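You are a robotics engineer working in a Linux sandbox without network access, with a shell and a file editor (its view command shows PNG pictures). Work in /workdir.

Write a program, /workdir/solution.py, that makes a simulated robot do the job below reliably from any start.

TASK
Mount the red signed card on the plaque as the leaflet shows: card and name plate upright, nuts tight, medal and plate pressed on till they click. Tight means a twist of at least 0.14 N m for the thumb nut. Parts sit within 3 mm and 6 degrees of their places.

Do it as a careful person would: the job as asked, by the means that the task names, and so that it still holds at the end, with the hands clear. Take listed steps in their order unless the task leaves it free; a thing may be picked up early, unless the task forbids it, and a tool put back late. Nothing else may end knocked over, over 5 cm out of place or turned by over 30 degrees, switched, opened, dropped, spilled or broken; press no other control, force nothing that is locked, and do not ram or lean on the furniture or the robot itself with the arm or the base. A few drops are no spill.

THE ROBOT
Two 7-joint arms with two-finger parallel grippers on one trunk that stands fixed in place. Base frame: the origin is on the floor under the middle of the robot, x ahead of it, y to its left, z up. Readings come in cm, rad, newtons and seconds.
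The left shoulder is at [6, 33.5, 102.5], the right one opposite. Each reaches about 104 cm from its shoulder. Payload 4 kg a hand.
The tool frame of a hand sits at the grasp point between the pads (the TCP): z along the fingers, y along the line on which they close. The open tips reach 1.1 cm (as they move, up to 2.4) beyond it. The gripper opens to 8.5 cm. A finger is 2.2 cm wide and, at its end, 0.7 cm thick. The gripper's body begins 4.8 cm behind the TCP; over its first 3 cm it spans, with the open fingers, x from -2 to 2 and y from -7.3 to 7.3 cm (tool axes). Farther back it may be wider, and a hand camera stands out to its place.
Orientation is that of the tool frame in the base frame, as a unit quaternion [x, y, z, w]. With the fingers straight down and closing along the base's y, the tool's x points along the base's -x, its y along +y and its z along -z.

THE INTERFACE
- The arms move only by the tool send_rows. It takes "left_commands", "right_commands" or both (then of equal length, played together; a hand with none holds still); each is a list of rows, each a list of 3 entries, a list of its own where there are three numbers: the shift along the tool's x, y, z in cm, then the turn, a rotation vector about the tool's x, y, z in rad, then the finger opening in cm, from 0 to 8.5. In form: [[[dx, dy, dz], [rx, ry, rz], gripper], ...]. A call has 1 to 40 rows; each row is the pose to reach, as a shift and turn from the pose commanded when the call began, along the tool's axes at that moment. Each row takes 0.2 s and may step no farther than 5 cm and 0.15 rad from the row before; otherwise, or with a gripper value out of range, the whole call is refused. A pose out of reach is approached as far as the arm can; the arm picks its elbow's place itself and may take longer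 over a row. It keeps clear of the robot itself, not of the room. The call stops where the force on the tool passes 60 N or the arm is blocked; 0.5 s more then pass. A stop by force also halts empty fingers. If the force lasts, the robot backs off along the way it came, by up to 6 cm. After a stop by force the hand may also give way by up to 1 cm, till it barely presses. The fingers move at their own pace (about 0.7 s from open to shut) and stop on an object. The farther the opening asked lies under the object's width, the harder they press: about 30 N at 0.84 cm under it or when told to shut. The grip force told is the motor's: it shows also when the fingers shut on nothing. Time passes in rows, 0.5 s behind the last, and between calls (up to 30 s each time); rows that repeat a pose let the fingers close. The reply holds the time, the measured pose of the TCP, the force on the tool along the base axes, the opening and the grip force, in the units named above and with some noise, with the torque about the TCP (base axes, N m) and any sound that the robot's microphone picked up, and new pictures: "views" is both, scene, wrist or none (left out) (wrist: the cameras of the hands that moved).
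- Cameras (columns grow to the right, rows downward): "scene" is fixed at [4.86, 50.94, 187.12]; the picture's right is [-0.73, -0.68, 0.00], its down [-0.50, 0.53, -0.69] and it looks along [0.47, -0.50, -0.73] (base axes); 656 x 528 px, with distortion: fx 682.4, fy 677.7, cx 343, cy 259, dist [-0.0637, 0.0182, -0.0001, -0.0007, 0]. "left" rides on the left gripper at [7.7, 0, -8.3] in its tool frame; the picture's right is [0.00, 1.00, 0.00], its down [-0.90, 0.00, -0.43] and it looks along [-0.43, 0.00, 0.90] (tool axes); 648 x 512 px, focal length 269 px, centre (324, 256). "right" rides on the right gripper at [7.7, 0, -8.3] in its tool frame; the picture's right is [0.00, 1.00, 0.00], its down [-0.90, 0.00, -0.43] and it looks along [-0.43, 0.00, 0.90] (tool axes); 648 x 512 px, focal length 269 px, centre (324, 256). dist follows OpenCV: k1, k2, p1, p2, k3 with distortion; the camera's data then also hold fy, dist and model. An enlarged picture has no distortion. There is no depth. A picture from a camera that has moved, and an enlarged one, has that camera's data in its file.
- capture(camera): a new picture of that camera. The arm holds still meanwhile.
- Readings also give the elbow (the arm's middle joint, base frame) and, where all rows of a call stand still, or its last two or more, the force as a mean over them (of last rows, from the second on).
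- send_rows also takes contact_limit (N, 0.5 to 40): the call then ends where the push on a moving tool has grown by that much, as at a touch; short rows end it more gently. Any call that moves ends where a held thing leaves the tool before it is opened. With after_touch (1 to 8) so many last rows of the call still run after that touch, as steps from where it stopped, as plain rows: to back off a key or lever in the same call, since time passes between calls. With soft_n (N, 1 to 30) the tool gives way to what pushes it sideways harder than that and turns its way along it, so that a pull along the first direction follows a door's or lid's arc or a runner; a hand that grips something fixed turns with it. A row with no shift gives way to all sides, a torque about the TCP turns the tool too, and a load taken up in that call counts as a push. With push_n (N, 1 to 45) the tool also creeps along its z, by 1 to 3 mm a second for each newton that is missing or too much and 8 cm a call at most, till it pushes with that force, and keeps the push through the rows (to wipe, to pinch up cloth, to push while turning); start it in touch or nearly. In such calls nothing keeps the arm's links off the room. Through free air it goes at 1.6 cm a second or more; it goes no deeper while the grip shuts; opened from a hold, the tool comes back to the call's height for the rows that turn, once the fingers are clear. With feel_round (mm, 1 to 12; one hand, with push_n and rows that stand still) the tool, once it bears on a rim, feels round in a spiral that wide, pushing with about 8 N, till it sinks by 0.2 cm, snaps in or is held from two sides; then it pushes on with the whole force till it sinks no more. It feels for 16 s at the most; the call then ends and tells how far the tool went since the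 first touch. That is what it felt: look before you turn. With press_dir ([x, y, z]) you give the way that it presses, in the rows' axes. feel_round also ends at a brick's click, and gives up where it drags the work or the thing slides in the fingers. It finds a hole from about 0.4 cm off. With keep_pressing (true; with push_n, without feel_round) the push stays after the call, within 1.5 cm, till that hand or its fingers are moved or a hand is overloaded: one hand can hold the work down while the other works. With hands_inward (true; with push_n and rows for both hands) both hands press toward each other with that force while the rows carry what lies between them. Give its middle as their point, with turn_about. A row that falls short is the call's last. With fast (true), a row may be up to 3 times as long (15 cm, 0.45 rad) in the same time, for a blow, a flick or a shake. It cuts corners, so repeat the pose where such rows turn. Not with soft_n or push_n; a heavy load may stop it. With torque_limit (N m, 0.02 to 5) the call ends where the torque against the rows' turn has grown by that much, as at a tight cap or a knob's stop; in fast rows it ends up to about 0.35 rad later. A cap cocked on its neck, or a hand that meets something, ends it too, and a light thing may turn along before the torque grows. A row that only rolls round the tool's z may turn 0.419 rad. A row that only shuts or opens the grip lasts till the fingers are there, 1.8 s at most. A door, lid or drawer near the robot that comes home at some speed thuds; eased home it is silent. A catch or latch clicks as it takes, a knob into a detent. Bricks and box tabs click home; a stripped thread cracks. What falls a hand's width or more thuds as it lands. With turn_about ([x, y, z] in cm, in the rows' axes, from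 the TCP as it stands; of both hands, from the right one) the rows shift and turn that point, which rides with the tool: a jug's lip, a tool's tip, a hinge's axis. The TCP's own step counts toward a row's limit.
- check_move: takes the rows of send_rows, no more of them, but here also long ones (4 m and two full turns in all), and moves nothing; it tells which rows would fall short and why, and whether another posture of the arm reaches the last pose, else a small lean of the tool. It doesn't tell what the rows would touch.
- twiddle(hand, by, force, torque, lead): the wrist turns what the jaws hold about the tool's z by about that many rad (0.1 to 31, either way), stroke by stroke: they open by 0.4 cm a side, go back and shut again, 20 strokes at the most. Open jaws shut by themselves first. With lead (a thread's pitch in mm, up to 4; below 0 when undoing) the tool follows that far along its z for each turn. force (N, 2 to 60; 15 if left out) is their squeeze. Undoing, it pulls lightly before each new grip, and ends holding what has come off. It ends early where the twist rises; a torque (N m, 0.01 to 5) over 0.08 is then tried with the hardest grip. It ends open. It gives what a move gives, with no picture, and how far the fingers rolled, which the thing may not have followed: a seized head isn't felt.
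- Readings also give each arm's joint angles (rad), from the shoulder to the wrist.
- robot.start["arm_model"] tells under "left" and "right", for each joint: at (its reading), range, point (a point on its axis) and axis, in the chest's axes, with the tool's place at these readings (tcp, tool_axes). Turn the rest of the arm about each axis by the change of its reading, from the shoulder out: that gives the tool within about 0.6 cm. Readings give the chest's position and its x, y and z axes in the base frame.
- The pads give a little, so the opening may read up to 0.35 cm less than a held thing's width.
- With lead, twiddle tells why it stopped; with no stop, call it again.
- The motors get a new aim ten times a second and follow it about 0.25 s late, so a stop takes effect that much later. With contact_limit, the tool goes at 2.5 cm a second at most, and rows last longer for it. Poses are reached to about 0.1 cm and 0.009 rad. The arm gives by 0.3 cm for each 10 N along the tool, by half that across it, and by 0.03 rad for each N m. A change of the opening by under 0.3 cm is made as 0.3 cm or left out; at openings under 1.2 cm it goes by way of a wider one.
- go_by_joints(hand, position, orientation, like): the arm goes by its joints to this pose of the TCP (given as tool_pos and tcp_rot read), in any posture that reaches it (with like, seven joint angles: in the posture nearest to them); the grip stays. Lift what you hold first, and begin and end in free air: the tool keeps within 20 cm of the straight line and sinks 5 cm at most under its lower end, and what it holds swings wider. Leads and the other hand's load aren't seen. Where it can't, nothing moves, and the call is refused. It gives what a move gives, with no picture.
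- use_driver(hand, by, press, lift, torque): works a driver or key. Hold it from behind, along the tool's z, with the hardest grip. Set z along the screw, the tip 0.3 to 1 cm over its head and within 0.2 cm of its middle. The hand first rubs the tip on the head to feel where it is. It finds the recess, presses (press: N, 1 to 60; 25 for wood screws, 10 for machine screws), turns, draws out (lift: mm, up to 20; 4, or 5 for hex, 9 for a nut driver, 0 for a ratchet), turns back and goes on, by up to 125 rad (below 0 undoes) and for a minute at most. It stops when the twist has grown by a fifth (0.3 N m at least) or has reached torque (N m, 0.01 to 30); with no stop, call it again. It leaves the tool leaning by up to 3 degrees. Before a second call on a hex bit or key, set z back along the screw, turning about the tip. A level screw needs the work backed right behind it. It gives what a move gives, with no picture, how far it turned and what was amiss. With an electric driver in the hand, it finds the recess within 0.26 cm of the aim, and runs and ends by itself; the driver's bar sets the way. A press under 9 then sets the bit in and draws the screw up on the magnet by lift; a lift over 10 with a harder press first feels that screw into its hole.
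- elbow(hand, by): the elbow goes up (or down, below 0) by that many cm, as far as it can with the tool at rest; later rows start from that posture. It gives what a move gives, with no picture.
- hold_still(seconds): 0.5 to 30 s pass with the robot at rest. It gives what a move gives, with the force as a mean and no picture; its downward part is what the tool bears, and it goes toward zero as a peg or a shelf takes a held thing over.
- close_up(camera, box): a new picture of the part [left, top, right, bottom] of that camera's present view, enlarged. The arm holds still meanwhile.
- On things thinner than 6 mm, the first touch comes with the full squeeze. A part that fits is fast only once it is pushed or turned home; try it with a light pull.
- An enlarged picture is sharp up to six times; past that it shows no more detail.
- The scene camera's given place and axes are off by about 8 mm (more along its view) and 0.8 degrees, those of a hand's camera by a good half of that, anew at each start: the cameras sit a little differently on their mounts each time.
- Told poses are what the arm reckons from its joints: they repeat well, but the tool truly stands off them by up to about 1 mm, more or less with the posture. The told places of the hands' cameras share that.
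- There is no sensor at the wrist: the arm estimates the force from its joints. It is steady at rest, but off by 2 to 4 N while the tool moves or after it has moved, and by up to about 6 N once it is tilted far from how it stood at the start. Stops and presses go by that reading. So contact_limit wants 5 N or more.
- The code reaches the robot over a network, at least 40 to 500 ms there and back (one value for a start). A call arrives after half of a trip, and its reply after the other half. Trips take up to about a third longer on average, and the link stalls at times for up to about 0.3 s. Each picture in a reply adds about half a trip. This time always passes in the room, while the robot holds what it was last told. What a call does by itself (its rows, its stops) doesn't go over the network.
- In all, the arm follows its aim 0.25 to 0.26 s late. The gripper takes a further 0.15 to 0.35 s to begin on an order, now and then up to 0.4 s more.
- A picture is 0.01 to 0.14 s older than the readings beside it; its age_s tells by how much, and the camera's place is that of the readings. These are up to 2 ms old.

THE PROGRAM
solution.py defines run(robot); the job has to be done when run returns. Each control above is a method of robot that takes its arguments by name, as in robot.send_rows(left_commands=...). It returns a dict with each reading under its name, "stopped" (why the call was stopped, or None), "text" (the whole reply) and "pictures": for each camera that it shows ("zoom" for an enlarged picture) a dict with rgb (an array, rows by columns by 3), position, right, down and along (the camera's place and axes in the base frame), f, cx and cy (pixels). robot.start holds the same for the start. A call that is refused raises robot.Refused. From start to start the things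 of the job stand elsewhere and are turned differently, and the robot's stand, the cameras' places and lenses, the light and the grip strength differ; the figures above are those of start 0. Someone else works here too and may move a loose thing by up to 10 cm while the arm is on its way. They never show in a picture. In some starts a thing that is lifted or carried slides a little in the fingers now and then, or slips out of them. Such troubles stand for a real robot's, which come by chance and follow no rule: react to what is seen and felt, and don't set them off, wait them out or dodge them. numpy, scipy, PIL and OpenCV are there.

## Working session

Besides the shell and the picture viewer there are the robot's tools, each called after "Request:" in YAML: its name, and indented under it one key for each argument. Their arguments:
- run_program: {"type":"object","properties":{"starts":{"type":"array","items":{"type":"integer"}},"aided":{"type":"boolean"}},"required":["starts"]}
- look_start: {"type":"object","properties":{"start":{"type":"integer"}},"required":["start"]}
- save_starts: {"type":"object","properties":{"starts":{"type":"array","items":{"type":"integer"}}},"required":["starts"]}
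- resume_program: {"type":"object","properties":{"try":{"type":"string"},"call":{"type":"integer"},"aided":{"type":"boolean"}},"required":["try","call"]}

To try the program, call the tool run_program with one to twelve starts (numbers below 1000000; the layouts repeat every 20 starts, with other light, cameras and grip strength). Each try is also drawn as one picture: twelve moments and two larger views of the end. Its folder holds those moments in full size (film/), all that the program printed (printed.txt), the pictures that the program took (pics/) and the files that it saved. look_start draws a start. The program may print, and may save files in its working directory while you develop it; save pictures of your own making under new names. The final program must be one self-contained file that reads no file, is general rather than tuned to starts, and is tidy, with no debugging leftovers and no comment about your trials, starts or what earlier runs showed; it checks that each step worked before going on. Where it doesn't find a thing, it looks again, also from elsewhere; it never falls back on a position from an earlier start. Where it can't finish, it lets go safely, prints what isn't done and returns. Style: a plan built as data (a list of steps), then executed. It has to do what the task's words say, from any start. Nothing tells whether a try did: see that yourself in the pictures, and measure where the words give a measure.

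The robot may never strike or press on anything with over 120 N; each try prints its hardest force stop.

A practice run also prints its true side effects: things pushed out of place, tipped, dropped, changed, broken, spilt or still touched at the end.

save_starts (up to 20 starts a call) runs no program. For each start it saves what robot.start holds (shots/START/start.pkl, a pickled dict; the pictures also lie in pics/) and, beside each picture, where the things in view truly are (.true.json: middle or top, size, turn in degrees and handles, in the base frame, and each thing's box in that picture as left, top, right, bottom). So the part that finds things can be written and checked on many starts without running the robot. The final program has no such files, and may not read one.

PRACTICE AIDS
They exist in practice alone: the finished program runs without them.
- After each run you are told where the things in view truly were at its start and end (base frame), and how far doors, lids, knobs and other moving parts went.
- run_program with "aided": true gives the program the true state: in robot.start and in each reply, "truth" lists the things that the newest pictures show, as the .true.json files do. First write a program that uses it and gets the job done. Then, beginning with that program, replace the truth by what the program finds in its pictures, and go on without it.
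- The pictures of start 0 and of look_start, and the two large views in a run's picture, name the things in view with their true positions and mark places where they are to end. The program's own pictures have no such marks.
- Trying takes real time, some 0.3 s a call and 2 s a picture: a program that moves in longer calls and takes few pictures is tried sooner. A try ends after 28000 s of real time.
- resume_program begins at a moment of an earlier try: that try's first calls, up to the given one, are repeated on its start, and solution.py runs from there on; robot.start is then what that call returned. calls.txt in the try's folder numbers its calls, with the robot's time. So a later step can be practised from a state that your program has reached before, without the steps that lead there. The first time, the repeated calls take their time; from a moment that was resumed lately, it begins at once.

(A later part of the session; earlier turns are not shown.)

Request:
run_program:
  starts: [80,81,82,83,84,85,86,87,88,89,90,91]

```text
start 80: the program ran to its end; ended at 1515 s after 454 calls; force stops 0; side effects: none; picture: runs/018_start80/film.png
truly, at the start (base frame, cm): walnut plaque middle [56.6, -8.1, 95.3], turned -89.0 degrees; card bed middle [56.5, 9.8, 95.6], turned -90.0 degrees; signed card middle [56.0, -34.5, 95.1], turned -89.0 degrees; acrylic cover middle [56.5, 20.2, 95.3], turned -90.0 degrees; thumb nut middle [60.5, 26.6, 93.7], turned 81.0 degrees; thumb nut middle [43.5, 26.8, 93.7], turned -90.0 degrees; thumb nut middle [43.6, 8.2, 93.8], turned -44.0 degrees; thumb nut middle [44.1, 0.7, 93.7], turned -173.0 degrees; football medal middle [43.4, -23.2, 94.6], turned -150.0 degrees; name plate middle [47.0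, -45.1, 93.7], turned 6.0 degrees; signed card middle [55.8, -24.1, 95.1], turned -89.0 degrees; parts rest middle [51.9, -29.4, 94.0], turned -89.0 degrees; parts rest middle [54.1, 15.0, 94.0], turned -90.0 degrees; third cabinet shallow drawer middle [56.3, -5.7, 81.3], slid to 0.0 (shut 0.0, open 32.0); card plaque leaflet middle [76.2, -3.5, 106.3], turned -90.0 degrees
truly, at the end (base frame, cm): walnut plaque middle [56.6, -8.1, 95.3], turned -88.0 degrees; card bed middle [56.5, -4.1, 95.8], turned -88.0 degrees; signed card middle [56.5, -4.1, 96.1], turned -88.0 degrees; acrylic cover middle [56.5, -4.2, 96.7], turned -88.0 degrees; thumb nut middle [50.9, -6.6, 97.6], turned 107.0 degrees; thumb nut middle [50.7, -2.0, 97.6], turned -117.0 degrees; thumb nut middle [62.1, -1.7, 97.6], turned -101.0 degrees; thumb nut middle [62.3, -6.3, 97.6], turned 148.0 degrees; football medal middle [60.4, -13.0, 95.3], turned -88.0 degrees; name plate middle [53.2, -13.2, 95.3], turned -88.0 degrees; parts rest middle [51.9, -29.4, 94.0], turned -89.0 degrees; signed card middle [55.8, -24.1, 95.1], turned -89.0 degrees; parts rest middle [54.1, 15.0, 94.0], turned -90.0 degrees
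truly, parts that move: third cabinet shallow drawer slides from 0 (shut) to 320 (open) mm: 0 at the start, 0 to 0 on the way, 0 at the end; third cabinet tool drawer slides from 0 (shut) to 320 (open) mm: 0 at the start, 0 to 0 on the way, 0 at the end; second cabinet shallow drawer slides from 0 (shut) to 320 (open) mm: 0 at the start, 0 to 0 on the way, 0 at the end; second cabinet tool drawer slides from 0 (shut) to 320 (open) mm: 0 at the start, 0 to 0 on the way, 0 at the end; third cabinet lowest drawer slides from 0 (shut) to 320 (open) mm: 0 at the start, 0 to 0 on the way, 0 at the end
press the name plate on, upright: the name plate does not sit home
The card is mounted.

start 81: the program ran to its end; ended at 7247 s after 3426 calls; force stops 0; side effects: none; picture: runs/018_start81/film.png
truly, at the start (base frame, cm): walnut plaque middle [39.6, -13.8, 95.3], turned -97.0 degrees; card bed middle [41.5, 4.8, 95.6], turned -90.0 degrees; signed card middle [41.9, -40.7, 95.1], turned -90.0 degrees; acrylic cover middle [41.5, 15.2, 95.3], turned -90.0 degrees; thumb nut middle [28.8, 17.1, 93.9], turned -145.0 degrees; thumb nut middle [31.6, -0.9, 93.9], turned 92.0 degrees; thumb nut middle [31.6, 7.5, 94.5], turned -90.0 degrees; thumb nut middle [28.0, 11.7, 93.7], turned 121.0 degrees; football medal middle [32.0, -30.3, 94.8], turned -90.0 degrees; name plate middle [40.7, -49.3, 93.7], turned 30.0 degrees; card plaque leaflet middle [60.7, -4.7, 106.3], turned -91.0 degrees; parts rest middle [37.8, -35.5, 94.0], turned -90.0 degrees; signed card middle [41.8, -30.3, 95.1], turned -90.0 degrees; parts rest middle [39.1, 10.0, 94.0], turned -90.0 degrees; light tent plug middle [71.8, -45.0, 106.0], turned -90.0 degrees; light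 tent cord middle [63.0, -55.0, 94.6]
truly, at the end (base frame, cm): walnut plaque middle [39.6, -13.8, 95.3], turned -97.0 degrees; card bed middle [40.1, -9.8, 95.8], turned -96.0 degrees; signed card middle [40.1, -9.8, 96.1], turned -96.0 degrees; acrylic cover middle [40.6, -4.7, 95.6], turned -97.0 degrees; thumb nut middle [28.8, 17.1, 93.9], turned -145.0 degrees; thumb nut middle [31.6, -0.9, 93.9], turned 92.0 degrees; thumb nut middle [31.6, 7.5, 94.5], turned -90.0 degrees; thumb nut middle [28.0, 11.7, 93.7], turned 121.0 degrees; football medal middle [32.0, -30.3, 94.8], turned -90.0 degrees; name plate middle [33.6, -52.8, 93.7], turned 30.0 degrees; parts rest middle [37.8, -35.5, 94.0], turned -90.0 degrees; signed card middle [41.8, -30.3, 95.1], turned -90.0 degrees; parts rest middle [39.1, 10.0, 94.0], turned -90.0 degrees
truly, parts that move: third cabinet shallow drawer slides from 0 (shut) to 320 (open) mm: 0 at the start, 0 to 0 on the way, 0 at the end; third cabinet tool drawer slides from 0 (shut) to 320 (open) mm: 0 at the start, 0 to 0 on the way, 0 at the end; second cabinet shallow drawer slides from 0 (shut) to 320 (open) mm: 0 at the start, 0 to 0 on the way, 0 at the end; second cabinet tool drawer slides from 0 (shut) to 320 (open) mm: 0 at the start, 0 to 0 on the way, 0 at the end
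find the parts: the thumb nut is not to be seen
lay the red card upright in the bed: the red card does not sit home
set the cover on the studs: the cover has slipped out of the fingers
set the cover on the studs: the cover could not be brought to its place
set the cover on the studs: the cover could not be brought to its place
set the cover on the studs: the cover could not be brought to its place
set the cover on the studs: the cover could not be brought to its place
set the cover on the studs: the cover could not be brought to its place
set the cover on the studs: the cover could not be brought to its place
set the cover on the studs: the cover could not be brought to its place
set the cover on the studs: the cover could not be brought to its place
set the cover on the studs: the cover could not be brought to its place
set the cover on the studs: the cover could not be brought to its place
set the cover on the studs: the cover could not be brought to its place
Not done: set the cover on the studs; screw thumb nut 1 down tight; screw thumb nut 2 down tight; screw thumb nut 3 down tight; screw thumb nut 4 down tight; press the medal on; press the name plate on, upright; take the hands away

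start 82: the program ran to its end; ended at 570 s after 316 calls; force stops 0; side effects: none; picture: runs/018_start82/film.png
truly, at the start (base frame, cm): walnut plaque middle [49.7, -8.6, 95.3], turned -99.0 degrees; card bed middle [51.5, 9.8, 95.6], turned -90.0 degrees; signed card middle [51.3, -38.5, 95.1], turned -95.0 degrees; acrylic cover middle [51.5, 20.2, 95.3], turned -90.0 degrees; thumb nut middle [41.8, 26.8, 94.0], turned 0.0 degrees; thumb nut middle [38.2, 16.6, 93.7], turned 119.0 degrees; thumb nut middle [38.2, 25.2, 93.7], turned -2.0 degrees; thumb nut middle [38.5, 8.5, 94.0], turned -90.0 degrees; football medal middle [41.0, -33.8, 94.6], turned 65.0 degrees; name plate middle [39.1, -44.3, 93.7], turned -22.0 degrees; parts rest middle [49.1, 15.0, 94.0], turned -90.0 degrees; signed card middle [52.2, -28.1, 95.1], turned -95.0 degrees; card plaque leaflet middle [70.9, 4.8, 106.3], turned -90.0 degrees; parts rest middle [47.8, -33.0, 94.0], turned -95.0 degrees; third cabinet shallow drawer middle [51.3, -5.7, 81.3], slid to 0.0 (shut 0.0, open 32.0)
truly, at the end (base frame, cm): walnut plaque middle [49.7, -8.6, 95.3], turned -99.0 degrees; card bed middle [51.5, 9.8, 95.6], turned -90.0 degrees; signed card middle [51.3, -38.5, 95.1], turned -95.0 degrees; acrylic cover middle [51.5, 20.2, 95.3], turned -90.0 degrees; thumb nut middle [41.8, 26.8, 94.0], turned 0.0 degrees; thumb nut middle [38.2, 16.6, 93.7], turned 119.0 degrees; thumb nut middle [38.2, 25.2, 93.7], turned -2.0 degrees; thumb nut middle [38.5, 8.5, 94.0], turned -90.0 degrees; football medal middle [41.0, -33.8, 94.6], turned 65.0 degrees; name plate middle [39.1, -44.3, 93.7], turned -22.0 degrees; parts rest middle [47.8, -33.0, 94.0], turned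 -95.0 degrees; signed card middle [52.2, -28.1, 95.1], turned -95.0 degrees; parts rest middle [49.1, 15.0, 94.0], turned -90.0 degrees
truly, parts that move: third cabinet shallow drawer slides from 0 (shut) to 320 (open) mm: 0 at the start, 0 to 0 on the way, 0 at the end; third cabinet tool drawer slides from 0 (shut) to 320 (open) mm: 0 at the start, 0 to 0 on the way, 0 at the end
calibrate the hands' cameras: the left camera could not be calibrated
calibrate the hands' cameras: the left camera could not be calibrated
Not done: calibrate the hands' cameras; find the parts; set the card bed on the studs; lay the red card upright in the bed; set the cover on the studs; screw thumb nut 1 down tight; screw thumb nut 2 down tight; screw thumb nut 3 down tight; screw thumb nut 4 down tight; press the medal on; press the name plate on, upright; take the hands away

start 83: the program ran to its end; ended at 1828 s after 551 calls; force stops 0; side effects: none; picture: runs/018_start83/film.png
truly, at the start (base frame, cm): walnut plaque middle [58.9, -14.7, 95.3], turned -174.0 degrees; card bed middle [61.4, 1.3, 95.6], turned -94.0 degrees; signed card middle [61.7, -45.3, 95.1], turned -88.0 degrees; acrylic cover middle [62.1, 11.7, 95.3], turned -94.0 degrees; thumb nut middle [56.2, 22.5, 93.7], turned 7.0 degrees; thumb nut middle [48.8, 14.8, 94.0], turned 96.0 degrees; thumb nut middle [51.7, 4.7, 94.5], turned -94.0 degrees; thumb nut middle [46.0, -1.0, 93.7], turned 107.0 degrees; football medal middle [49.2, -33.1, 94.5], turned -141.0 degrees; name plate middle [49.4, -40.3, 94.5], turned 102.0 degrees; parts rest middle [59.3, 6.7, 94.0], turned -94.0 degrees; parts rest middle [57.4, -40.2, 94.0], turned -88.0 degrees; signed card middle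 [61.2, -34.9, 95.1], turned -88.0 degrees; card plaque leaflet middle [81.0, -9.0, 106.3], turned -90.0 degrees; third cabinet shallow drawer middle [61.3, -10.7, 81.3], slid to 0.0 (shut 0.0, open 32.0)
truly, at the end (base frame, cm): walnut plaque middle [58.7, -14.8, 95.3], turned -173.0 degrees; card bed middle [62.7, -14.3, 95.8], turned 7.0 degrees; signed card middle [62.7, -14.3, 96.1], turned -173.0 degrees; acrylic cover middle [62.7, -14.3, 96.7], turned 7.0 degrees; thumb nut middle [61.1, -20.3, 97.6], turned 10.0 degrees; thumb nut middle [65.7, -19.7, 97.6], turned -122.0 degrees; thumb nut middle [64.3, -8.4, 97.6], turned -115.0 degrees; thumb nut middle [59.7, -9.0, 97.6], turned -61.0 degrees; football medal middle [54.2, -19.0, 95.3], turned -172.0 degrees; name plate middle [53.3, -11.9, 95.3], turned -174.0 degrees; parts rest middle [57.5, -40.2, 94.0], turned -87.0 degrees; signed card middle [61.2, -34.9, 95.1], turned -87.0 degrees
truly, parts that move: third cabinet shallow drawer slides from 0 (shut) to 320 (open) mm: 0 at the start, 0 to 0 on the way, 0 at the end; third cabinet tool drawer slides from 0 (shut) to 320 (open) mm: 0 at the start, 0 to 0 on the way, 0 at the end; second cabinet shallow drawer slides from 0 (shut) to 320 (open) mm: 0 at the start, 0 to 0 on the way, 0 at the end; second cabinet tool drawer slides from 0 (shut) to 320 (open) mm: 0 at the start, 0 to 0 on the way, 0 at the end; third cabinet lowest drawer slides from 0 (shut) to 320 (open) mm: 0 at the start, 0 to 0 on the way, 0 at the end
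screw thumb nut 2 down tight: the thumb nut is not where it was
The card is mounted.

start 84: the program ran to its end; ended at 1511 s after 455 calls; force stops 0; side effects: none; picture: runs/018_start84/film.png
truly, at the start (base frame, cm): walnut plaque middle [43.8, 5.6, 95.3], turned -86.0 degrees; card bed middle [46.5, 24.8, 95.6], turned -90.0 degrees; signed card middle [47.9, -21.1, 95.1], turned -91.0 degrees; acrylic cover middle [46.5, 35.2, 95.3], turned -90.0 degrees; thumb nut middle [46.9, 41.9, 93.7], turned -8.0 degrees; thumb nut middle [35.8, 18.3, 93.7], turned -81.0 degrees; thumb nut middle [33.1, 25.2, 93.7], turned 167.0 degrees; thumb nut middle [33.1, 41.3, 93.7], turned 83.0 degrees; football medal middle [38.1, -29.1, 93.7], turned 2.0 degrees; name plate middle [38.3, -16.1, 94.5], turned -21.0 degrees; parts rest middle [44.1, 30.0, 94.0], turned -90.0 degrees; card plaque leaflet middle [66.2, 12.2, 106.3], turned -89.0 degrees; parts rest middle [44.0, -15.8, 94.0], turned -91.0 degrees; signed card middle [48.0, -10.7, 95.1], turned -91.0 degrees; third cabinet shallow drawer middle [46.3, 9.3, 81.3], slid to 0.0 (shut 0.0, open 32.0); third cabinet tool drawer middle [46.1, 9.3, 72.9], slid to 0.0 (shut 0.0, open 32.0)
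truly, at the end (base frame, cm): walnut plaque middle [43.6, 5.4, 95.3], turned -87.0 degrees; card bed middle [43.4, 9.4, 95.8], turned -87.0 degrees; signed card middle [43.4, 9.4, 96.1], turned -88.0 degrees; acrylic cover middle [43.5, 9.4, 96.7], turned -86.0 degrees; thumb nut middle [37.8, 6.7, 97.6], turned -163.0 degrees; thumb nut middle [49.0, 12.0, 97.6], turned -25.0 degrees; thumb nut middle [37.6, 11.3, 97.6], turned 110.0 degrees; thumb nut middle [49.2, 7.4, 97.6], turned 66.0 degrees; football medal middle [47.5, 0.6, 95.3], turned 95.0 degrees; name plate middle [40.3, 0.2, 95.3], turned -87.0 degrees; light tent button middle [24.7, -58.5, 113.0], slid to -0.0 (shut 0.0, open 0.2); parts rest middle [44.1, 30.0, 94.0], turned -90.0 degrees; parts rest middle [44.0, -15.8, 94.0], turned -91.0 degrees; signed card middle [48.0, -10.7, 95.1], turned -91.0 degrees
truly, parts that move: third cabinet shallow drawer slides from 0 (shut) to 320 (open) mm: 0 at the start, 0 to 0 on the way, 0 at the end; third cabinet tool drawer slides from 0 (shut) to 320 (open) mm: 0 at the start, 0 to 0 on the way, 0 at the end; light tent button slides from 0 (shut) to 2 (open) mm: -0 at the start, -0 to -0 on the way, -0 at the end; second cabinet shallow drawer slides from 0 (shut) to 320 (open) mm: 0 at the start, 0 to 0 on the way, 0 at the end; second cabinet tool drawer slides from 0 (shut) to 320 (open) mm: 0 at the start, 0 to 0 on the way, 0 at the end
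screw thumb nut 2 down tight: the thumb nut has slipped out of the fingers
The card is mounted.

start 85: the program ran to its end; ended at 1199 s after 424 calls; force stops 0; side effects: none; picture: runs/018_start85/film.png
truly, at the start (base frame, cm): walnut plaque middle [44.8, 7.1, 95.3], turned -89.0 degrees; card bed middle [46.5, 24.8, 95.6], turned -90.0 degrees; signed card middle [47.1, -22.6, 95.1], turned -87.0 degrees; acrylic cover middle [46.5, 35.2, 95.3], turned -90.0 degrees; thumb nut middle [35.8, 38.7, 94.5], turned 74.0 degrees; thumb nut middle [46.1, 41.7, 93.7], turned -109.0 degrees; thumb nut middle [33.7, 26.6, 93.8], turned -28.0 degrees; thumb nut middle [36.6, 22.5, 94.5], turned -90.0 degrees; football medal middle [57.1, -22.2, 93.7], turned 173.0 degrees; name plate middle [33.7, -20.0, 94.5], turned -166.0 degrees; signed card middle [46.5, -12.2, 95.1], turned -87.0 degrees; parts rest middle [42.8, -17.6, 94.0], turned -87.0 degrees; parts rest middle [44.1, 30.0, 94.0], turned -90.0 degrees; light tent plug middle [76.8, -25.0, 106.0], turned -90.0 degrees; card plaque leaflet middle [66.1, 9.8, 106.3], turned -89.0 degrees; light tent cord middle [68.0, -35.0, 94.6]
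truly, at the end (base frame, cm): walnut plaque middle [44.7, 7.1, 95.3], turned -89.0 degrees; card bed middle [44.7, 11.0, 95.8], turned -89.0 degrees; signed card middle [44.7, 11.0, 96.1], turned -89.0 degrees; acrylic cover middle [44.7, 11.0, 96.7], turned -89.0 degrees; thumb nut middle [38.9, 13.3, 97.6], turned 13.0 degrees; thumb nut middle [50.3, 13.5, 97.6], turned 101.0 degrees; thumb nut middle [33.1, 26.8, 93.9], turned -52.0 degrees; thumb nut middle [50.4, 8.9, 97.6], turned -117.0 degrees; football medal middle [57.1, -22.2, 93.7], turned 173.0 degrees; name plate middle [33.7, -20.0, 94.5], turned -166.0 degrees; parts rest middle [44.1, 30.0, 94.0], turned -90.0 degrees; parts rest middle [42.8, -17.6, 94.0], turned -87.0 degrees; signed card middle [46.5, -12.2, 95.1], turned -87.0 degrees
truly, parts that move: third cabinet shallow drawer slides from 0 (shut) to 320 (open) mm: 0 at the start, 0 to 0 on the way, 0 at the end; third cabinet tool drawer slides from 0 (shut) to 320 (open) mm: 0 at the start, 0 to 0 on the way, 0 at the end; second cabinet shallow drawer slides from 0 (shut) to 320 (open) mm: 0 at the start, 0 to 0 on the way, 0 at the end; second cabinet tool drawer slides from 0 (shut) to 320 (open) mm: 0 at the start, 0 to 0 on the way, 0 at the end; third cabinet lowest drawer slides from 0 (shut) to 320 (open) mm: 0 at the start, 0 to 0 on the way, 0 at the end
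lay the red card upright in the bed: the red card has slipped out of the fingers
set the cover on the studs: the cover has slipped out of the fingers
screw thumb nut 4 down tight: the thumb nut has slipped out of the fingers
screw thumb nut 4 down tight: the right hand fell short of its goal
screw thumb nut 4 down tight: the right hand fell short of its goal
screw thumb nut 4 down tight: the right hand fell short of its goal
screw thumb nut 4 down tight: the right hand fell short of its goal
screw thumb nut 4 down tight: the right hand fell short of its goal
screw thumb nut 4 down tight: the right hand fell short of its goal
screw thumb nut 4 down tight: the right hand fell short of its goal
screw thumb nut 4 down tight: the right hand fell short of its goal
screw thumb nut 4 down tight: the right hand fell short of its goal
screw thumb nut 4 down tight: the right hand fell short of its goal
screw thumb nut 4 down tight: the right hand fell short of its goal
Not done: screw thumb nut 4 down tight; press the medal on; press the name plate on, upright; take the hands away

start 86: the program ran to its end; ended at 1455 s after 411 calls; force stops 0; side effects: none; picture: runs/018_start86/film.png
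truly, at the start (base frame, cm): walnut plaque middle [44.1, -3.7, 95.3], turned -91.0 degrees; card bed middle [47.0, 17.1, 95.6], turned -89.0 degrees; signed card middle [49.0, -30.2, 95.1], turned -90.0 degrees; acrylic cover middle [46.7, 27.5, 95.3], turned -89.0 degrees; thumb nut middle [33.3, 29.3, 93.7], turned -80.0 degrees; thumb nut middle [36.9, 24.5, 94.5], turned -89.0 degrees; thumb nut middle [37.0, 19.5, 94.5], turned -89.0 degrees; thumb nut middle [37.1, 14.5, 94.5], turned -89.0 degrees; football medal middle [52.9, -37.6, 93.7], turned -115.0 degrees; name plate middle [43.7, -39.5, 93.7], turned -82.0 degrees; signed card middle [49.1, -19.8, 95.1], turned -90.0 degrees; parts rest middle [45.1, -25.0, 94.0], turned -90.0 degrees; parts rest middle [44.4, 22.2, 94.0], turned -89.0 degrees; card plaque leaflet middle [67.0, 3.3, 106.3], turned -90.0 degrees; third cabinet shallow drawer middle [46.3, -0.7, 81.3], slid to 0.0 (shut 0.0, open 32.0); light tent plug middle [76.8, -35.0, 106.0], turned -90.0 degrees
truly, at the end (base frame, cm): walnut plaque middle [44.0, -3.8, 95.3], turned -91.0 degrees; card bed middle [44.1, 0.3, 95.8], turned -91.0 degrees; signed card middle [44.1, 0.2, 96.1], turned -90.0 degrees; acrylic cover middle [44.1, 0.2, 96.7], turned -91.0 degrees; thumb nut middle [38.3, -2.0, 97.6], turned -152.0 degrees; thumb nut middle [38.4, 2.6, 97.6], turned -113.0 degrees; thumb nut middle [49.7, -2.2, 97.6], turned -119.0 degrees; thumb nut middle [49.8, 2.4, 97.6], turned -99.0 degrees; football medal middle [47.5, -8.8, 95.3], turned -89.0 degrees; name plate middle [40.3, -8.7, 95.3], turned -91.0 degrees; parts rest middle [45.1, -25.0, 94.0], turned -90.0 degrees; parts rest middle [44.4, 22.2, 94.0], turned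 -89.0 degrees; signed card middle [49.1, -19.8, 95.1], turned -90.0 degrees
truly, parts that move: third cabinet shallow drawer slides from 0 (shut) to 320 (open) mm: 0 at the start, 0 to 0 on the way, 0 at the end; third cabinet tool drawer slides from 0 (shut) to 320 (open) mm: 0 at the start, 0 to 0 on the way, 0 at the end; second cabinet shallow drawer slides from 0 (shut) to 320 (open) mm: 0 at the start, 0 to 0 on the way, 0 at the end; second cabinet tool drawer slides from 0 (shut) to 320 (open) mm: 0 at the start, 0 to 0 on the way, 0 at the end
The card is mounted.

start 87: the program ran to its end; ended at 1459 s after 473 calls; force stops 0; side effects: none; picture: runs/018_start87/film.png
truly, at the start (base frame, cm): walnut plaque middle [50.4, 6.9, 95.3], turned -92.0 degrees; card bed middle [51.5, 24.8, 95.6], turned -90.0 degrees; signed card middle [53.1, -25.5, 95.1], turned -89.0 degrees; acrylic cover middle [51.5, 35.2, 95.3], turned -90.0 degrees; thumb nut middle [39.2, 41.6, 93.7], turned 171.0 degrees; thumb nut middle [56.4, 41.9, 93.7], turned 164.0 degrees; thumb nut middle [41.6, 27.5, 94.5], turned -90.0 degrees; thumb nut middle [42.3, 20.5, 94.5], turned 74.0 degrees; football medal middle [39.2, -31.9, 93.8], turned -135.0 degrees; name plate middle [38.7, -23.5, 94.3], turned 6.0 degrees; signed card middle [52.9, -15.1, 95.1], turned -89.0 degrees; parts rest middle [49.0, -20.4, 94.0], turned -89.0 degrees; parts rest middle [49.1, 30.0, 94.0], turned -90.0 degrees; light tent plug middle [81.8, -25.0, 106.0], turned -90.0 degrees; card plaque leaflet middle [70.6, 9.8, 106.3], turned -89.0 degrees; light tent cord middle [73.0, -35.0, 94.6]
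truly, at the end (base frame, cm): walnut plaque middle [50.4, 6.9, 95.3], turned -92.0 degrees; card bed middle [50.5, 11.0, 95.8], turned -92.0 degrees; signed card middle [50.5, 10.9, 96.1], turned -92.0 degrees; acrylic cover middle [50.6, 11.0, 96.7], turned -92.0 degrees; thumb nut middle [44.9, 13.5, 97.6], turned 173.0 degrees; thumb nut middle [56.2, 8.4, 97.6], turned 11.0 degrees; thumb nut middle [56.3, 13.0, 97.6], turned -81.0 degrees; thumb nut middle [44.8, 8.9, 97.6], turned 55.0 degrees; football medal middle [53.8, 1.8, 95.3], turned -91.0 degrees; name plate middle [46.6, 2.1, 95.3], turned -92.0 degrees; light tent button middle [29.7, -58.5, 113.0], slid to -0.0 (shut 0.0, open 0.2); parts rest middle [49.1, 30.0, 94.0], turned -90.0 degrees; parts rest middle [49.0, -20.4, 94.0], turned -89.0 degrees; signed card middle [52.9, -15.1, 95.1], turned -89.0 degrees
truly, parts that move: light tent button slides from 0 (shut) to 2 (open) mm: -0 at the start, -0 to -0 on the way, -0 at the end; third cabinet shallow drawer slides from 0 (shut) to 320 (open) mm: 0 at the start, 0 to 0 on the way, 0 at the end; second cabinet shallow drawer slides from 0 (shut) to 320 (open) mm: 0 at the start, 0 to 0 on the way, 0 at the end; third cabinet tool drawer slides from 0 (shut) to 320 (open) mm: 0 at the start, 0 to 0 on the way, 0 at the end; second cabinet tool drawer slides from 0 (shut) to 320 (open) mm: 0 at the start, 0 to 0 on the way, 0 at the end; third cabinet lowest drawer slides from 0 (shut) to 320 (open) mm: 0 at the start, 0 to 0 on the way, 0 at the end
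lay the red card upright in the bed: the red card does not sit home
screw thumb nut 2 down tight: the thumb nut is not where it was
The card is mounted.

start 88: the program ran to its end; ended at 5782 s after 2225 calls; force stops 0; side effects: none; picture: runs/018_start88/film.png
truly, at the start (base frame, cm): walnut plaque middle [40.2, -3.0, 95.3], turned -96.0 degrees; card bed middle [41.7, 14.6, 95.6], turned -89.0 degrees; signed card middle [43.1, -31.2, 95.1], turned -90.0 degrees; acrylic cover middle [41.6, 25.0, 95.3], turned -89.0 degrees; thumb nut middle [41.1, 31.8, 93.7], turned 166.0 degrees; thumb nut middle [31.8, 22.2, 94.5], turned -89.0 degrees; thumb nut middle [28.2, 17.8, 94.0], turned -89.0 degrees; thumb nut middle [31.9, 12.2, 94.5], turned -89.0 degrees; football medal middle [31.1, -39.5, 93.7], turned 61.0 degrees; name plate middle [52.7, -25.1, 93.7], turned 100.0 degrees; signed card middle [43.1, -20.8, 95.1], turned -90.0 degrees; parts rest middle [39.1, -26.0, 94.0], turned -90.0 degrees; parts rest middle [39.3, 19.7, 94.0], turned -89.0 degrees; card plaque leaflet middle [61.0, 0.9, 106.3], turned -90.0 degrees; light tent plug middle [71.8, -35.0, 106.0], turned -90.0 degrees; light tent cord middle [63.0, -45.0, 94.6]
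truly, at the end (base frame, cm): walnut plaque middle [40.0, -3.0, 95.3], turned -96.0 degrees; card bed middle [40.4, 1.0, 95.8], turned 84.0 degrees; signed card middle [40.4, 1.0, 96.1], turned -97.0 degrees; acrylic cover middle [40.4, 1.0, 96.7], turned -96.0 degrees; thumb nut middle [46.3, 2.7, 97.6], turned -179.0 degrees; thumb nut middle [45.8, -1.9, 97.6], turned -107.0 degrees; thumb nut middle [28.2, 17.8, 94.0], turned -89.0 degrees; thumb nut middle [35.0, 3.9, 97.6], turned -90.0 degrees; football medal middle [31.1, -39.5, 93.7], turned 61.0 degrees; name plate middle [52.7, -25.1, 93.7], turned 100.0 degrees; parts rest middle [39.1, -26.0, 94.0], turned -90.0 degrees; parts rest middle [39.2, 20.4, 94.0], turned -89.0 degrees; signed card middle [43.1, -20.8, 95.1], turned -90.0 degrees
truly, parts that move: third cabinet shallow drawer slides from 0 (shut) to 320 (open) mm: 0 at the start, 0 to 0 on the way, 0 at the end; third cabinet tool drawer slides from 0 (shut) to 320 (open) mm: 0 at the start, 0 to 0 on the way, 0 at the end; second cabinet shallow drawer slides from 0 (shut) to 320 (open) mm: 0 at the start, 0 to 0 on the way, 0 at the end; second cabinet tool drawer slides from 0 (shut) to 320 (open) mm: 0 at the start, 0 to 0 on the way, 0 at the end
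set the card bed on the studs: the card bed has slipped out of the fingers
set the card bed on the studs: the card bed could not be brought to its place
set the card bed on the studs: the card bed could not be brought to its place
set the card bed on the studs: the card bed could not be brought to its place
set the card bed on the studs: the card bed could not be brought to its place
set the card bed on the studs: there is no way to take the card bed as it lies
set the card bed on the studs: there is no way to take the card bed as it lies
lay the red card upright in the bed: the red card has slipped out of the fingers
lay the red card upright in the bed: the right hand fell short of its goal
lay the red card upright in the bed: the right hand fell short of its goal
set the cover on the studs: the cover is not where it was
screw thumb nut 1 down tight: the thumb nut is not where it was
screw thumb nut 2 down tight: the thumb nut is not where it was
screw thumb nut 2 down tight: the thumb nut has slipped out of the fingers
screw thumb nut 2 down tight: the thumb nut has slipped out of the fingers
screw thumb nut 4 down tight: the thumb nut is not where it was
screw thumb nut 4 down tight: there is no way to take the thumb nut as it lies
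screw thumb nut 4 down tight: the thumb nut is not where it was
screw thumb nut 4 down tight: the left hand fell short of its goal
screw thumb nut 4 down tight: the left hand fell short of its goal
screw thumb nut 4 down tight: the left hand fell short of its goal
screw thumb nut 4 down tight: the left hand fell short of its goal
screw thumb nut 4 down tight: the left hand fell short of its goal
screw thumb nut 4 down tight: the left hand fell short of its goal
screw thumb nut 4 down tight: the left hand fell short of its goal
screw thumb nut 4 down tight: the left hand fell short of its goal
screw thumb nut 4 down tight: the left hand fell short of its goal
take the hands away: the left hand fell short of its goal
take the hands away: the left hand fell short of its goal
Not done: screw thumb nut 4 down tight; press the medal on; press the name plate on, upright; take the hands away

start 89: the program ran to its end; ended at 1964 s after 807 calls; force stops 1, the hardest at 61 N; side effects: none; picture: runs/018_start89/film.png
truly, at the start (base frame, cm): walnut plaque middle [48.5, -13.7, 95.3], turned -91.0 degrees; card bed middle [51.5, 4.8, 95.6], turned -90.0 degrees; signed card middle [52.4, -40.8, 95.1], turned -95.0 degrees; acrylic cover middle [51.5, 15.2, 95.3], turned -90.0 degrees; thumb nut middle [42.1, 1.8, 94.5], turned 127.0 degrees; thumb nut middle [40.8, 8.1, 94.5], turned 21.0 degrees; thumb nut middle [55.0, -1.4, 93.7], turned 164.0 degrees; thumb nut middle [58.0, 21.8, 93.7], turned -45.0 degrees; football medal middle [44.3, -50.6, 93.7], turned 0.0 degrees; name plate middle [43.8, -34.2, 94.5], turned -16.0 degrees; parts rest middle [49.1, 10.0, 94.0], turned -90.0 degrees; card plaque leaflet middle [71.0, -9.0,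 106.3], turned -90.0 degrees; parts rest middle [48.9, -35.2, 94.0], turned -95.0 degrees; signed card middle [53.4, -30.4, 95.1], turned -95.0 degrees; third cabinet shallow drawer middle [51.3, -10.7, 81.3], slid to 0.0 (shut 0.0, open 32.0); third cabinet tool drawer middle [51.1, -10.7, 72.9], slid to 0.0 (shut 0.0, open 32.0)
truly, at the end (base frame, cm): walnut plaque middle [48.5, -13.7, 95.3], turned -90.0 degrees; card bed middle [48.4, -9.7, 95.8], turned -90.0 degrees; signed card middle [48.4, -9.8, 96.1], turned -91.0 degrees; acrylic cover middle [48.5, -9.7, 96.7], turned -90.0 degrees; thumb nut middle [54.2, -7.4, 97.6], turned 69.0 degrees; thumb nut middle [42.8, -7.4, 97.6], turned -33.0 degrees; thumb nut middle [54.2, -12.0, 97.6], turned 79.0 degrees; thumb nut middle [42.8, -12.0, 97.6], turned -129.0 degrees; football medal middle [52.1, -18.7, 95.3], turned 90.0 degrees; name plate middle [44.9, -18.7, 95.3], turned -90.0 degrees; parts rest middle [48.9, -35.2, 94.0], turned -95.0 degrees; signed card middle [53.4, -30.4, 95.1], turned -95.0 degrees; parts rest middle [49.1, 10.0, 94.0], turned -90.0 degrees
truly, parts that move: third cabinet shallow drawer slides from 0 (shut) to 320 (open) mm: 0 at the start, 0 to 0 on the way, 0 at the end; third cabinet tool drawer slides from 0 (shut) to 320 (open) mm: 0 at the start, 0 to 0 on the way, 0 at the end; second cabinet shallow drawer slides from 0 (shut) to 320 (open) mm: 0 at the start, 0 to 0 on the way, 0 at the end; second cabinet tool drawer slides from 0 (shut) to 320 (open) mm: 0 at the start, 0 to 0 on the way, 0 at the end; third cabinet lowest drawer slides from 0 (shut) to 320 (open) mm: 0 at the start, 0 to 0 on the way, 0 at the end
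calibrate the hands' cameras: the left camera could not be calibrated
set the card bed on the studs: the card bed has slipped out of the fingers
lay the red card upright in the bed: the red card has slipped out of the fingers
lay the red card upright in the bed: the red card does not sit home
set the cover on the studs: the cover has slipped out of the fingers
screw thumb nut 4 down tight: the thumb nut has slipped out of the fingers
screw thumb nut 4 down tight: the thumb nut has slipped out of the fingers
The card is mounted.

start 90: the program ran to its end; ended at 1512 s after 436 calls; force stops 0; side effects: none; picture: runs/018_start90/film.png
truly, at the start (base frame, cm): walnut plaque middle [55.3, 6.0, 95.3], turned 95.0 degrees; card bed middle [56.4, 23.6, 95.6], turned -86.0 degrees; signed card middle [56.7, -23.1, 95.1], turned -88.0 degrees; acrylic cover middle [55.7, 33.9, 95.3], turned -86.0 degrees; thumb nut middle [63.6, 41.7, 93.7], turned -75.0 degrees; thumb nut middle [42.6, 31.4, 94.0], turned -75.0 degrees; thumb nut middle [46.3, 25.6, 94.5], turned -86.0 degrees; thumb nut middle [46.6, 20.6, 94.5], turned -86.0 degrees; football medal middle [66.6, -20.9, 93.7], turned -35.0 degrees; name plate middle [58.6, -30.7, 93.7], turned -140.0 degrees; parts rest middle [52.5, -18.0, 94.0], turned -88.0 degrees; signed card middle [56.4, -12.7, 95.1], turned -88.0 degrees; parts rest middle [53.6, 28.6, 94.0], turned -86.0 degrees; light tent button middle [34.7, -58.5, 113.0], slid to -0.0 (shut 0.0, open 0.2)
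truly, at the end (base frame, cm): walnut plaque middle [55.3, 5.8, 95.3], turned 96.0 degrees; card bed middle [55.8, 1.8, 95.8], turned -84.0 degrees; signed card middle [55.8, 1.8, 96.1], turned 96.0 degrees; acrylic cover middle [55.8, 1.8, 96.7], turned -84.0 degrees; thumb nut middle [50.3, -1.1, 97.6], turned -164.0 degrees; thumb nut middle [61.1, 4.7, 97.6], turned -32.0 degrees; thumb nut middle [61.6, 0.1, 97.6], turned -118.0 degrees; thumb nut middle [49.8, 3.4, 97.6], turned -111.0 degrees; football medal middle [51.1, 10.3, 95.3], turned -84.0 degrees; name plate middle [58.3, 11.1, 95.3], turned 96.0 degrees; light tent button middle [34.7, -58.5, 113.0], slid to -0.0 (shut 0.0, open 0.2); parts rest middle [53.6, 28.6, 94.0], turned -86.0 degrees; parts rest middle [52.5, -18.0, 94.0], turned -88.0 degrees; signed card middle [56.4, -12.7, 95.1], turned -88.0 degrees
truly, parts that move: light tent button slides from 0 (shut) to 2 (open) mm: -0 at the start, -0 to -0 on the way, -0 at the end; third cabinet shallow drawer slides from 0 (shut) to 320 (open) mm: 0 at the start, 0 to 0 on the way, 0 at the end; third cabinet tool drawer slides from 0 (shut) to 320 (open) mm: 0 at the start, 0 to 0 on the way, 0 at the end; second cabinet shallow drawer slides from 0 (shut) to 320 (open) mm: 0 at the start, 0 to 0 on the way, 0 at the end; third cabinet lowest drawer slides from 0 (shut) to 320 (open) mm: 0 at the start, 0 to 0 on the way, 0 at the end; second cabinet tool drawer slides from 0 (shut) to 320 (open) mm: 0 at the start, 0 to 0 on the way, 0 at the end
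The card is mounted.

start 91: the program ran to its end; ended at 994 s after 554 calls; force stops 0; side effects: none; picture: runs/018_start91/film.png
truly, at the start (base frame, cm): walnut plaque middle [45.7, 3.1, 95.3], turned -86.0 degrees; card bed middle [46.5, 19.8, 95.6], turned -90.0 degrees; signed card middle [46.4, -25.7, 95.1], turned -91.0 degrees; acrylic cover middle [46.5, 30.2, 95.3], turned -90.0 degrees; thumb nut middle [33.1, 16.6, 93.7], turned 82.0 degrees; thumb nut middle [34.8, 23.9, 94.5], turned -19.0 degrees; thumb nut middle [38.1, 36.9, 93.7], turned -121.0 degrees; thumb nut middle [57.9, 36.2, 93.7], turned 151.0 degrees; football medal middle [47.2, -34.5, 93.7], turned -77.0 degrees; name plate middle [40.3, -35.3, 93.7], turned 42.0 degrees; parts rest middle [44.1, 25.0, 94.0], turned -90.0 degrees; signed card middle [46.6, -15.3, 95.1], turned -91.0 degrees; parts rest middle [42.5, -20.4, 94.0], turned -91.0 degrees; card plaque leaflet middle [66.0, 6.0, 106.3], turned -90.0 degrees; third cabinet shallow drawer middle [46.3, 4.3, 81.3], slid to 0.0 (shut 0.0, open 32.0); third cabinet tool drawer middle [46.1, 4.3, 72.9], slid to 0.0 (shut 0.0, open 32.0)
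truly, at the end (base frame, cm): walnut plaque middle [45.7, 3.1, 95.3], turned -86.0 degrees; card bed middle [46.5, 19.8, 95.6], turned -90.0 degrees; signed card middle [46.4, -25.7, 95.1], turned -91.0 degrees; acrylic cover middle [46.5, 30.2, 95.3], turned -90.0 degrees; thumb nut middle [33.1, 16.6, 93.7], turned 82.0 degrees; thumb nut middle [34.8, 23.9, 94.5], turned -19.0 degrees; thumb nut middle [38.1, 36.9, 93.7], turned -121.0 degrees; thumb nut middle [57.9, 36.2, 93.7], turned 151.0 degrees; football medal middle [47.2, -34.5, 93.7], turned -77.0 degrees; name plate middle [40.3, -35.3, 93.7], turned 42.0 degrees; light tent button middle [24.7, -63.5, 113.0], slid to -0.0 (shut 0.0, open 0.2); parts rest middle [44.1, 25.0, 94.0], turned -90.0 degrees; parts rest middle [42.5, -20.4, 94.0], turned -91.0 degrees; signed card middle [46.6, -15.3, 95.1], turned -91.0 degrees
truly, parts that move: third cabinet shallow drawer slides from 0 (shut) to 320 (open) mm: 0 at the start, 0 to 0 on the way, 0 at the end; third cabinet tool drawer slides from 0 (shut) to 320 (open) mm: 0 at the start, 0 to 0 on the way, 0 at the end; light tent button slides from 0 (shut) to 2 (open) mm: -0 at the start, -0 to -0 on the way, -0 at the end
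calibrate the hands' cameras: the left camera could not be calibrated
calibrate the hands' cameras: the left camera could not be calibrated
Not done: calibrate the hands' cameras; find the parts; set the card bed on the studs; lay the red card upright in the bed; set the cover on the studs; screw thumb nut 1 down tight; screw thumb nut 2 down tight; screw thumb nut 3 down tight; screw thumb nut 4 down tight; press the medal on; press the name plate on, upright; take the hands away
```

```bash
cd /workdir; for s in 80 81 82 83 84 85 86 87 88 89 90 91; do grep -h "calibrate \(left\|right\)" runs/018_start$s/log.txt | cut -c1-150 | sed "s/^/$s /"; done; tail -qn1 runs/018_start*/log.txt
```

```text
80   76 #34 calibrate left cover [56.195 20.775 95.668] 0.58 [0.085 -0.330 0.976] [0.345 0.588 -0.253]
80  118 #54 calibrate right red card [55.633 -34.149 95.368] 0.76 [0.316 -0.299 0.004] [-0.127 -0.144 -0.182]
81   71 #36 calibrate left cover [42.043 15.345 95.924] 0.71 [0.167 0.396 1.338] [0.008 -0.258 -0.072]
81  110 #57 calibrate right red card [41.414 -40.479 95.624] 0.81 [0.143 0.188 0.340] [0.708 0.227 -0.212]
82   70 #34 calibrate left cover [50.911 20.584 97.480] 0.17 [-0.154 0.903 -0.467] [0.995 1.441 -0.116]
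82  105 #54 calibrate left cover [37.996 -7.542 97.480] 0.12 [-2.754 6.618 1.847] [16.873 3.704 13.300]
82  168 #93 calibrate left cover [51.320 20.952 97.480] 0.17 [-0.314 1.207 -0.036] [2.351 1.383 0.642]
82  200 #112 calibrate left cover [29.238 -10.497 97.480] 0.12 [-4.753 -0.901 -5.469] [-12.454 11.753 -15.024]
82  260 #146 calibrate left cover [50.260 20.493 97.480] 0.09 [-0.288 0.890 -0.471] [1.016 1.704 0.461]
82  293 #165 calibrate left cover [37.602 -0.674 97.480] 0.11 [-3.370 4.584 1.664] [10.443 6.896 5.637]
82  336 #184 calibrate left cover [50.260 20.701 97.411] 0.17 [-0.516 1.295 -0.023] [2.570 1.932 0.682]
82  369 #203 calibrate left cover [37.602 -0.674 97.411] 0.09 [1.087 2.951 0.301] [4.805 -3.779 3.909]
82  433 #242 calibrate left cover [50.542 21.105 97.411] 0.11 [-0.030 -0.290 -0.920] [-0.703 1.568 0.490]
82  468 #262 calibrate left cover [29.256 -11.792 97.411] 0.11 [-2.165 1.529 -4.918] [-5.408 5.071 -8.117]
82  525 #295 calibrate left cover [50.178 20.602 97.411] 0.15 [-0.155 0.896 -0.496] [1.083 1.389 0.320]
82  558 #314 calibrate left cover [37.828 -7.523 97.411] 0.11 [-3.206 6.734 0.982] [16.478 5.439 11.610]
83   82 #34 calibrate left cover [62.823 11.688 96.523] 0.58 [-0.319 0.107 0.219] [0.202 0.163 0.326]
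83  126 #54 calibrate right red card [62.430 -45.307 96.223] 0.74 [-0.269 0.291 0.777] [-0.654 0.096 0.005]
84   77 #35 calibrate left cover [46.206 34.063 96.712] 0.62 [-0.443 -0.307 0.997] [-0.237 -0.444 0.449]
84  118 #55 calibrate right red card [46.871 -20.998 96.412] 0.79 [-0.048 -0.354 -0.049] [0.596 -0.003 -0.875]
85   73 #35 calibrate left cover [46.098 35.498 94.960] 0.57 [0.326 -0.393 -0.070] [-0.142 -0.023 0.263]
85  113 #56 calibrate right red card [47.004 -22.975 94.660] 0.67 [-0.018 -0.295 0.007] [-0.263 -0.160 0.217]
86   80 #35 calibrate left cover [46.827 27.578 95.686] 0.59 [0.167 0.134 -0.684] [-0.243 0.126 0.629]
86  121 #55 calibrate right red card [48.759 -30.740 95.386] 0.76 [0.126 0.234 -0.124] [0.575 -0.829 -0.152]
87   72 #34 calibrate left cover [51.814 34.959 95.665] 0.55 [-0.282 0.063 0.243] [-0.196 -0.002 0.008]
87  109 #53 calibrate right red card [52.895 -25.939 95.365] 0.82 [-0.211 -0.366 0.391] [-0.141 -0.239 0.051]
88   73 #35 calibrate left cover [41.278 24.787 95.847] 0.61 [0.113 -0.124 -0.277] [0.070 -0.033 0.254]
88  113 #56 calibrate right red card [43.392 -31.207 95.547] 0.79 [-0.015 0.336 0.594] [0.174 0.211 0.344]
89   73 #36 calibrate left red card [43.837 -24.141 91.019] 0.11 [1.995 -1.121 -0.187] [-2.131 -3.045 0.042]
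89  137 #75 calibrate left red card [43.356 -22.725 91.019] 0.10 [-0.816 -2.683 0.095] [-5.606 3.924 3.236]
89  195 #109 calibrate left red card [43.895 -24.112 91.019] 0.14 [2.697 -3.190 0.573] [-6.514 -4.941 -3.844]
89  244 #130 calibrate left cover [51.682 15.711 95.721] 0.58 [0.447 -0.218 0.587] [-0.333 0.035 -0.140]
89  282 #150 calibrate right red card [52.557 -40.891 95.421] 0.82 [-0.233 0.295 -0.024] [0.270 0.250 -0.228]
90   76 #34 calibrate left cover [55.641 33.436 95.916] 0.59 [-0.120 -0.054 -0.007] [-0.291 -0.217 -0.005]
90  116 #54 calibrate right red card [56.721 -23.422 95.616] 0.79 [-0.175 -0.343 0.656] [-0.339 -0.010 -0.071]
91   70 #34 calibrate left cover [44.894 30.985 101.396] 0.07 [1.927 4.700 1.142] [8.031 -4.279 -2.804]
91  102 #53 calibrate left red card [45.289 -24.309 101.096] 0.05 [-1.888 0.765 1.524] [0.651 2.774 5.776]
91  135 #72 calibrate left cover [45.362 -22.906 101.396] 0.08 [3.113 1.317 0.885] [6.833 -6.109 0.038]
91  167 #91 calibrate left red card [45.263 -26.934 101.096] 0.00 [-3.639 6.975 1.813] [31.996 26.014 36.628]
91  233 #131 calibrate left cover [45.848 31.306 101.396] 0.09 [1.328 2.928 -0.871] [1.678 -3.022 -1.785]
91  266 #150 calibrate left red card [46.483 -27.295 101.096] 0.08 [1.717 5.961 -1.787] [7.538 -2.809 -3.429]
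91  306 #171 calibrate left cover [43.692 29.383 101.396] 0.08 [7.150 1.971 3.494] [4.494 -14.668 -9.156]
91  338 #190 calibrate left red card [45.683 -25.012 101.096] 0.16 [-2.374 -2.395 3.596] [-4.044 4.554 -4.008]
91  398 #224 calibrate left cover [44.881 31.078 101.396] 0.07 [3.925 4.731 2.274] [9.457 -8.794 -5.637]
91  430 #243 calibrate left red card [45.293 -24.299 101.096] 0.12 [-3.606 2.259 -0.718] [2.972 5.068 6.868]
91  470 #264 calibrate left cover [44.790 28.321 101.396] 0.08 [5.329 1.237 3.064] [2.101 -11.430 -5.209]
91  502 #283 calibrate left red card [45.188 -26.883 101.096] 0.07 [-5.776 6.927 1.391] [28.256 19.099 39.866]
91  555 #304 calibrate left cover [44.881 31.078 101.387] 0.09 [0.531 5.752 1.588] [10.812 -1.158 -1.300]
91  587 #323 calibrate left red card [45.293 -24.299 101.087] 0.08 [0.135 2.525 -0.049] [3.343 -2.364 9.853]
91  627 #344 calibrate left cover [44.790 28.321 101.387] 0.10 [6.011 2.006 3.442] [3.957 -12.974 -6.316]
91  659 #363 calibrate left red card [45.188 -26.883 101.087] 0.09 [-6.587 6.142 1.445] [27.326 21.257 43.156]
91  723 #402 calibrate left cover [45.816 31.362 101.387] 0.12 [-0.081 2.617 -0.139] [1.778 0.240 -0.898]
91  755 #421 calibrate left red card [45.633 -27.256 101.087] 0.00 [-3.727 5.593 1.820] [29.686 36.369 49.624]
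91  788 #440 calibrate left cover [46.510 -20.724 101.387] 0.09 [-0.150 1.341 -0.509] [1.859 -0.081 -0.183]
91  822 #460 calibrate left red card [45.612 -24.997 101.087] 0.05 [-1.652 -1.626 2.576] [-2.871 3.445 -5.444]
91  878 #493 calibrate left cover [44.872 31.005 101.387] 0.07 [1.884 5.261 1.055] [9.177 -4.021 -3.175]
91  910 #512 calibrate left red card [45.231 -24.296 101.087] 0.05 [-0.541 1.429 2.604] [1.664 1.027 0.355]
91  951 #533 calibrate left cover [44.841 28.336 101.387] 0.06 [0.761 2.034 -0.516] [0.577 0.042 -0.258]
91  982 #552 calibrate left red card [45.292 -26.936 101.087] 0.08 [-2.115 8.996 -1.999] [23.033 10.223 20.185]
1515 #454 END real 3236.09 cpu 117.01
7247 #3426 END real 11865.44 cpu 2725.09
 570 #316 END real 934.90 cpu 70.85
1828 #551 END real 3673.74 cpu 190.30
1511 #455 END real 3135.28 cpu 118.76
1199 #424 END real 2512.49 cpu 132.78
1455 #411 END real 3026.09 cpu 105.28
1459 #473 END real 3175.14 cpu 122.95
5782 #2225 END real 9769.93 cpu 1946.74
1964 #807 END real 3971.26 cpu 222.82
1512 #436 END real 3316.62 cpu 126.84
 994 #554 END real 1620.27 cpu 116.71
```

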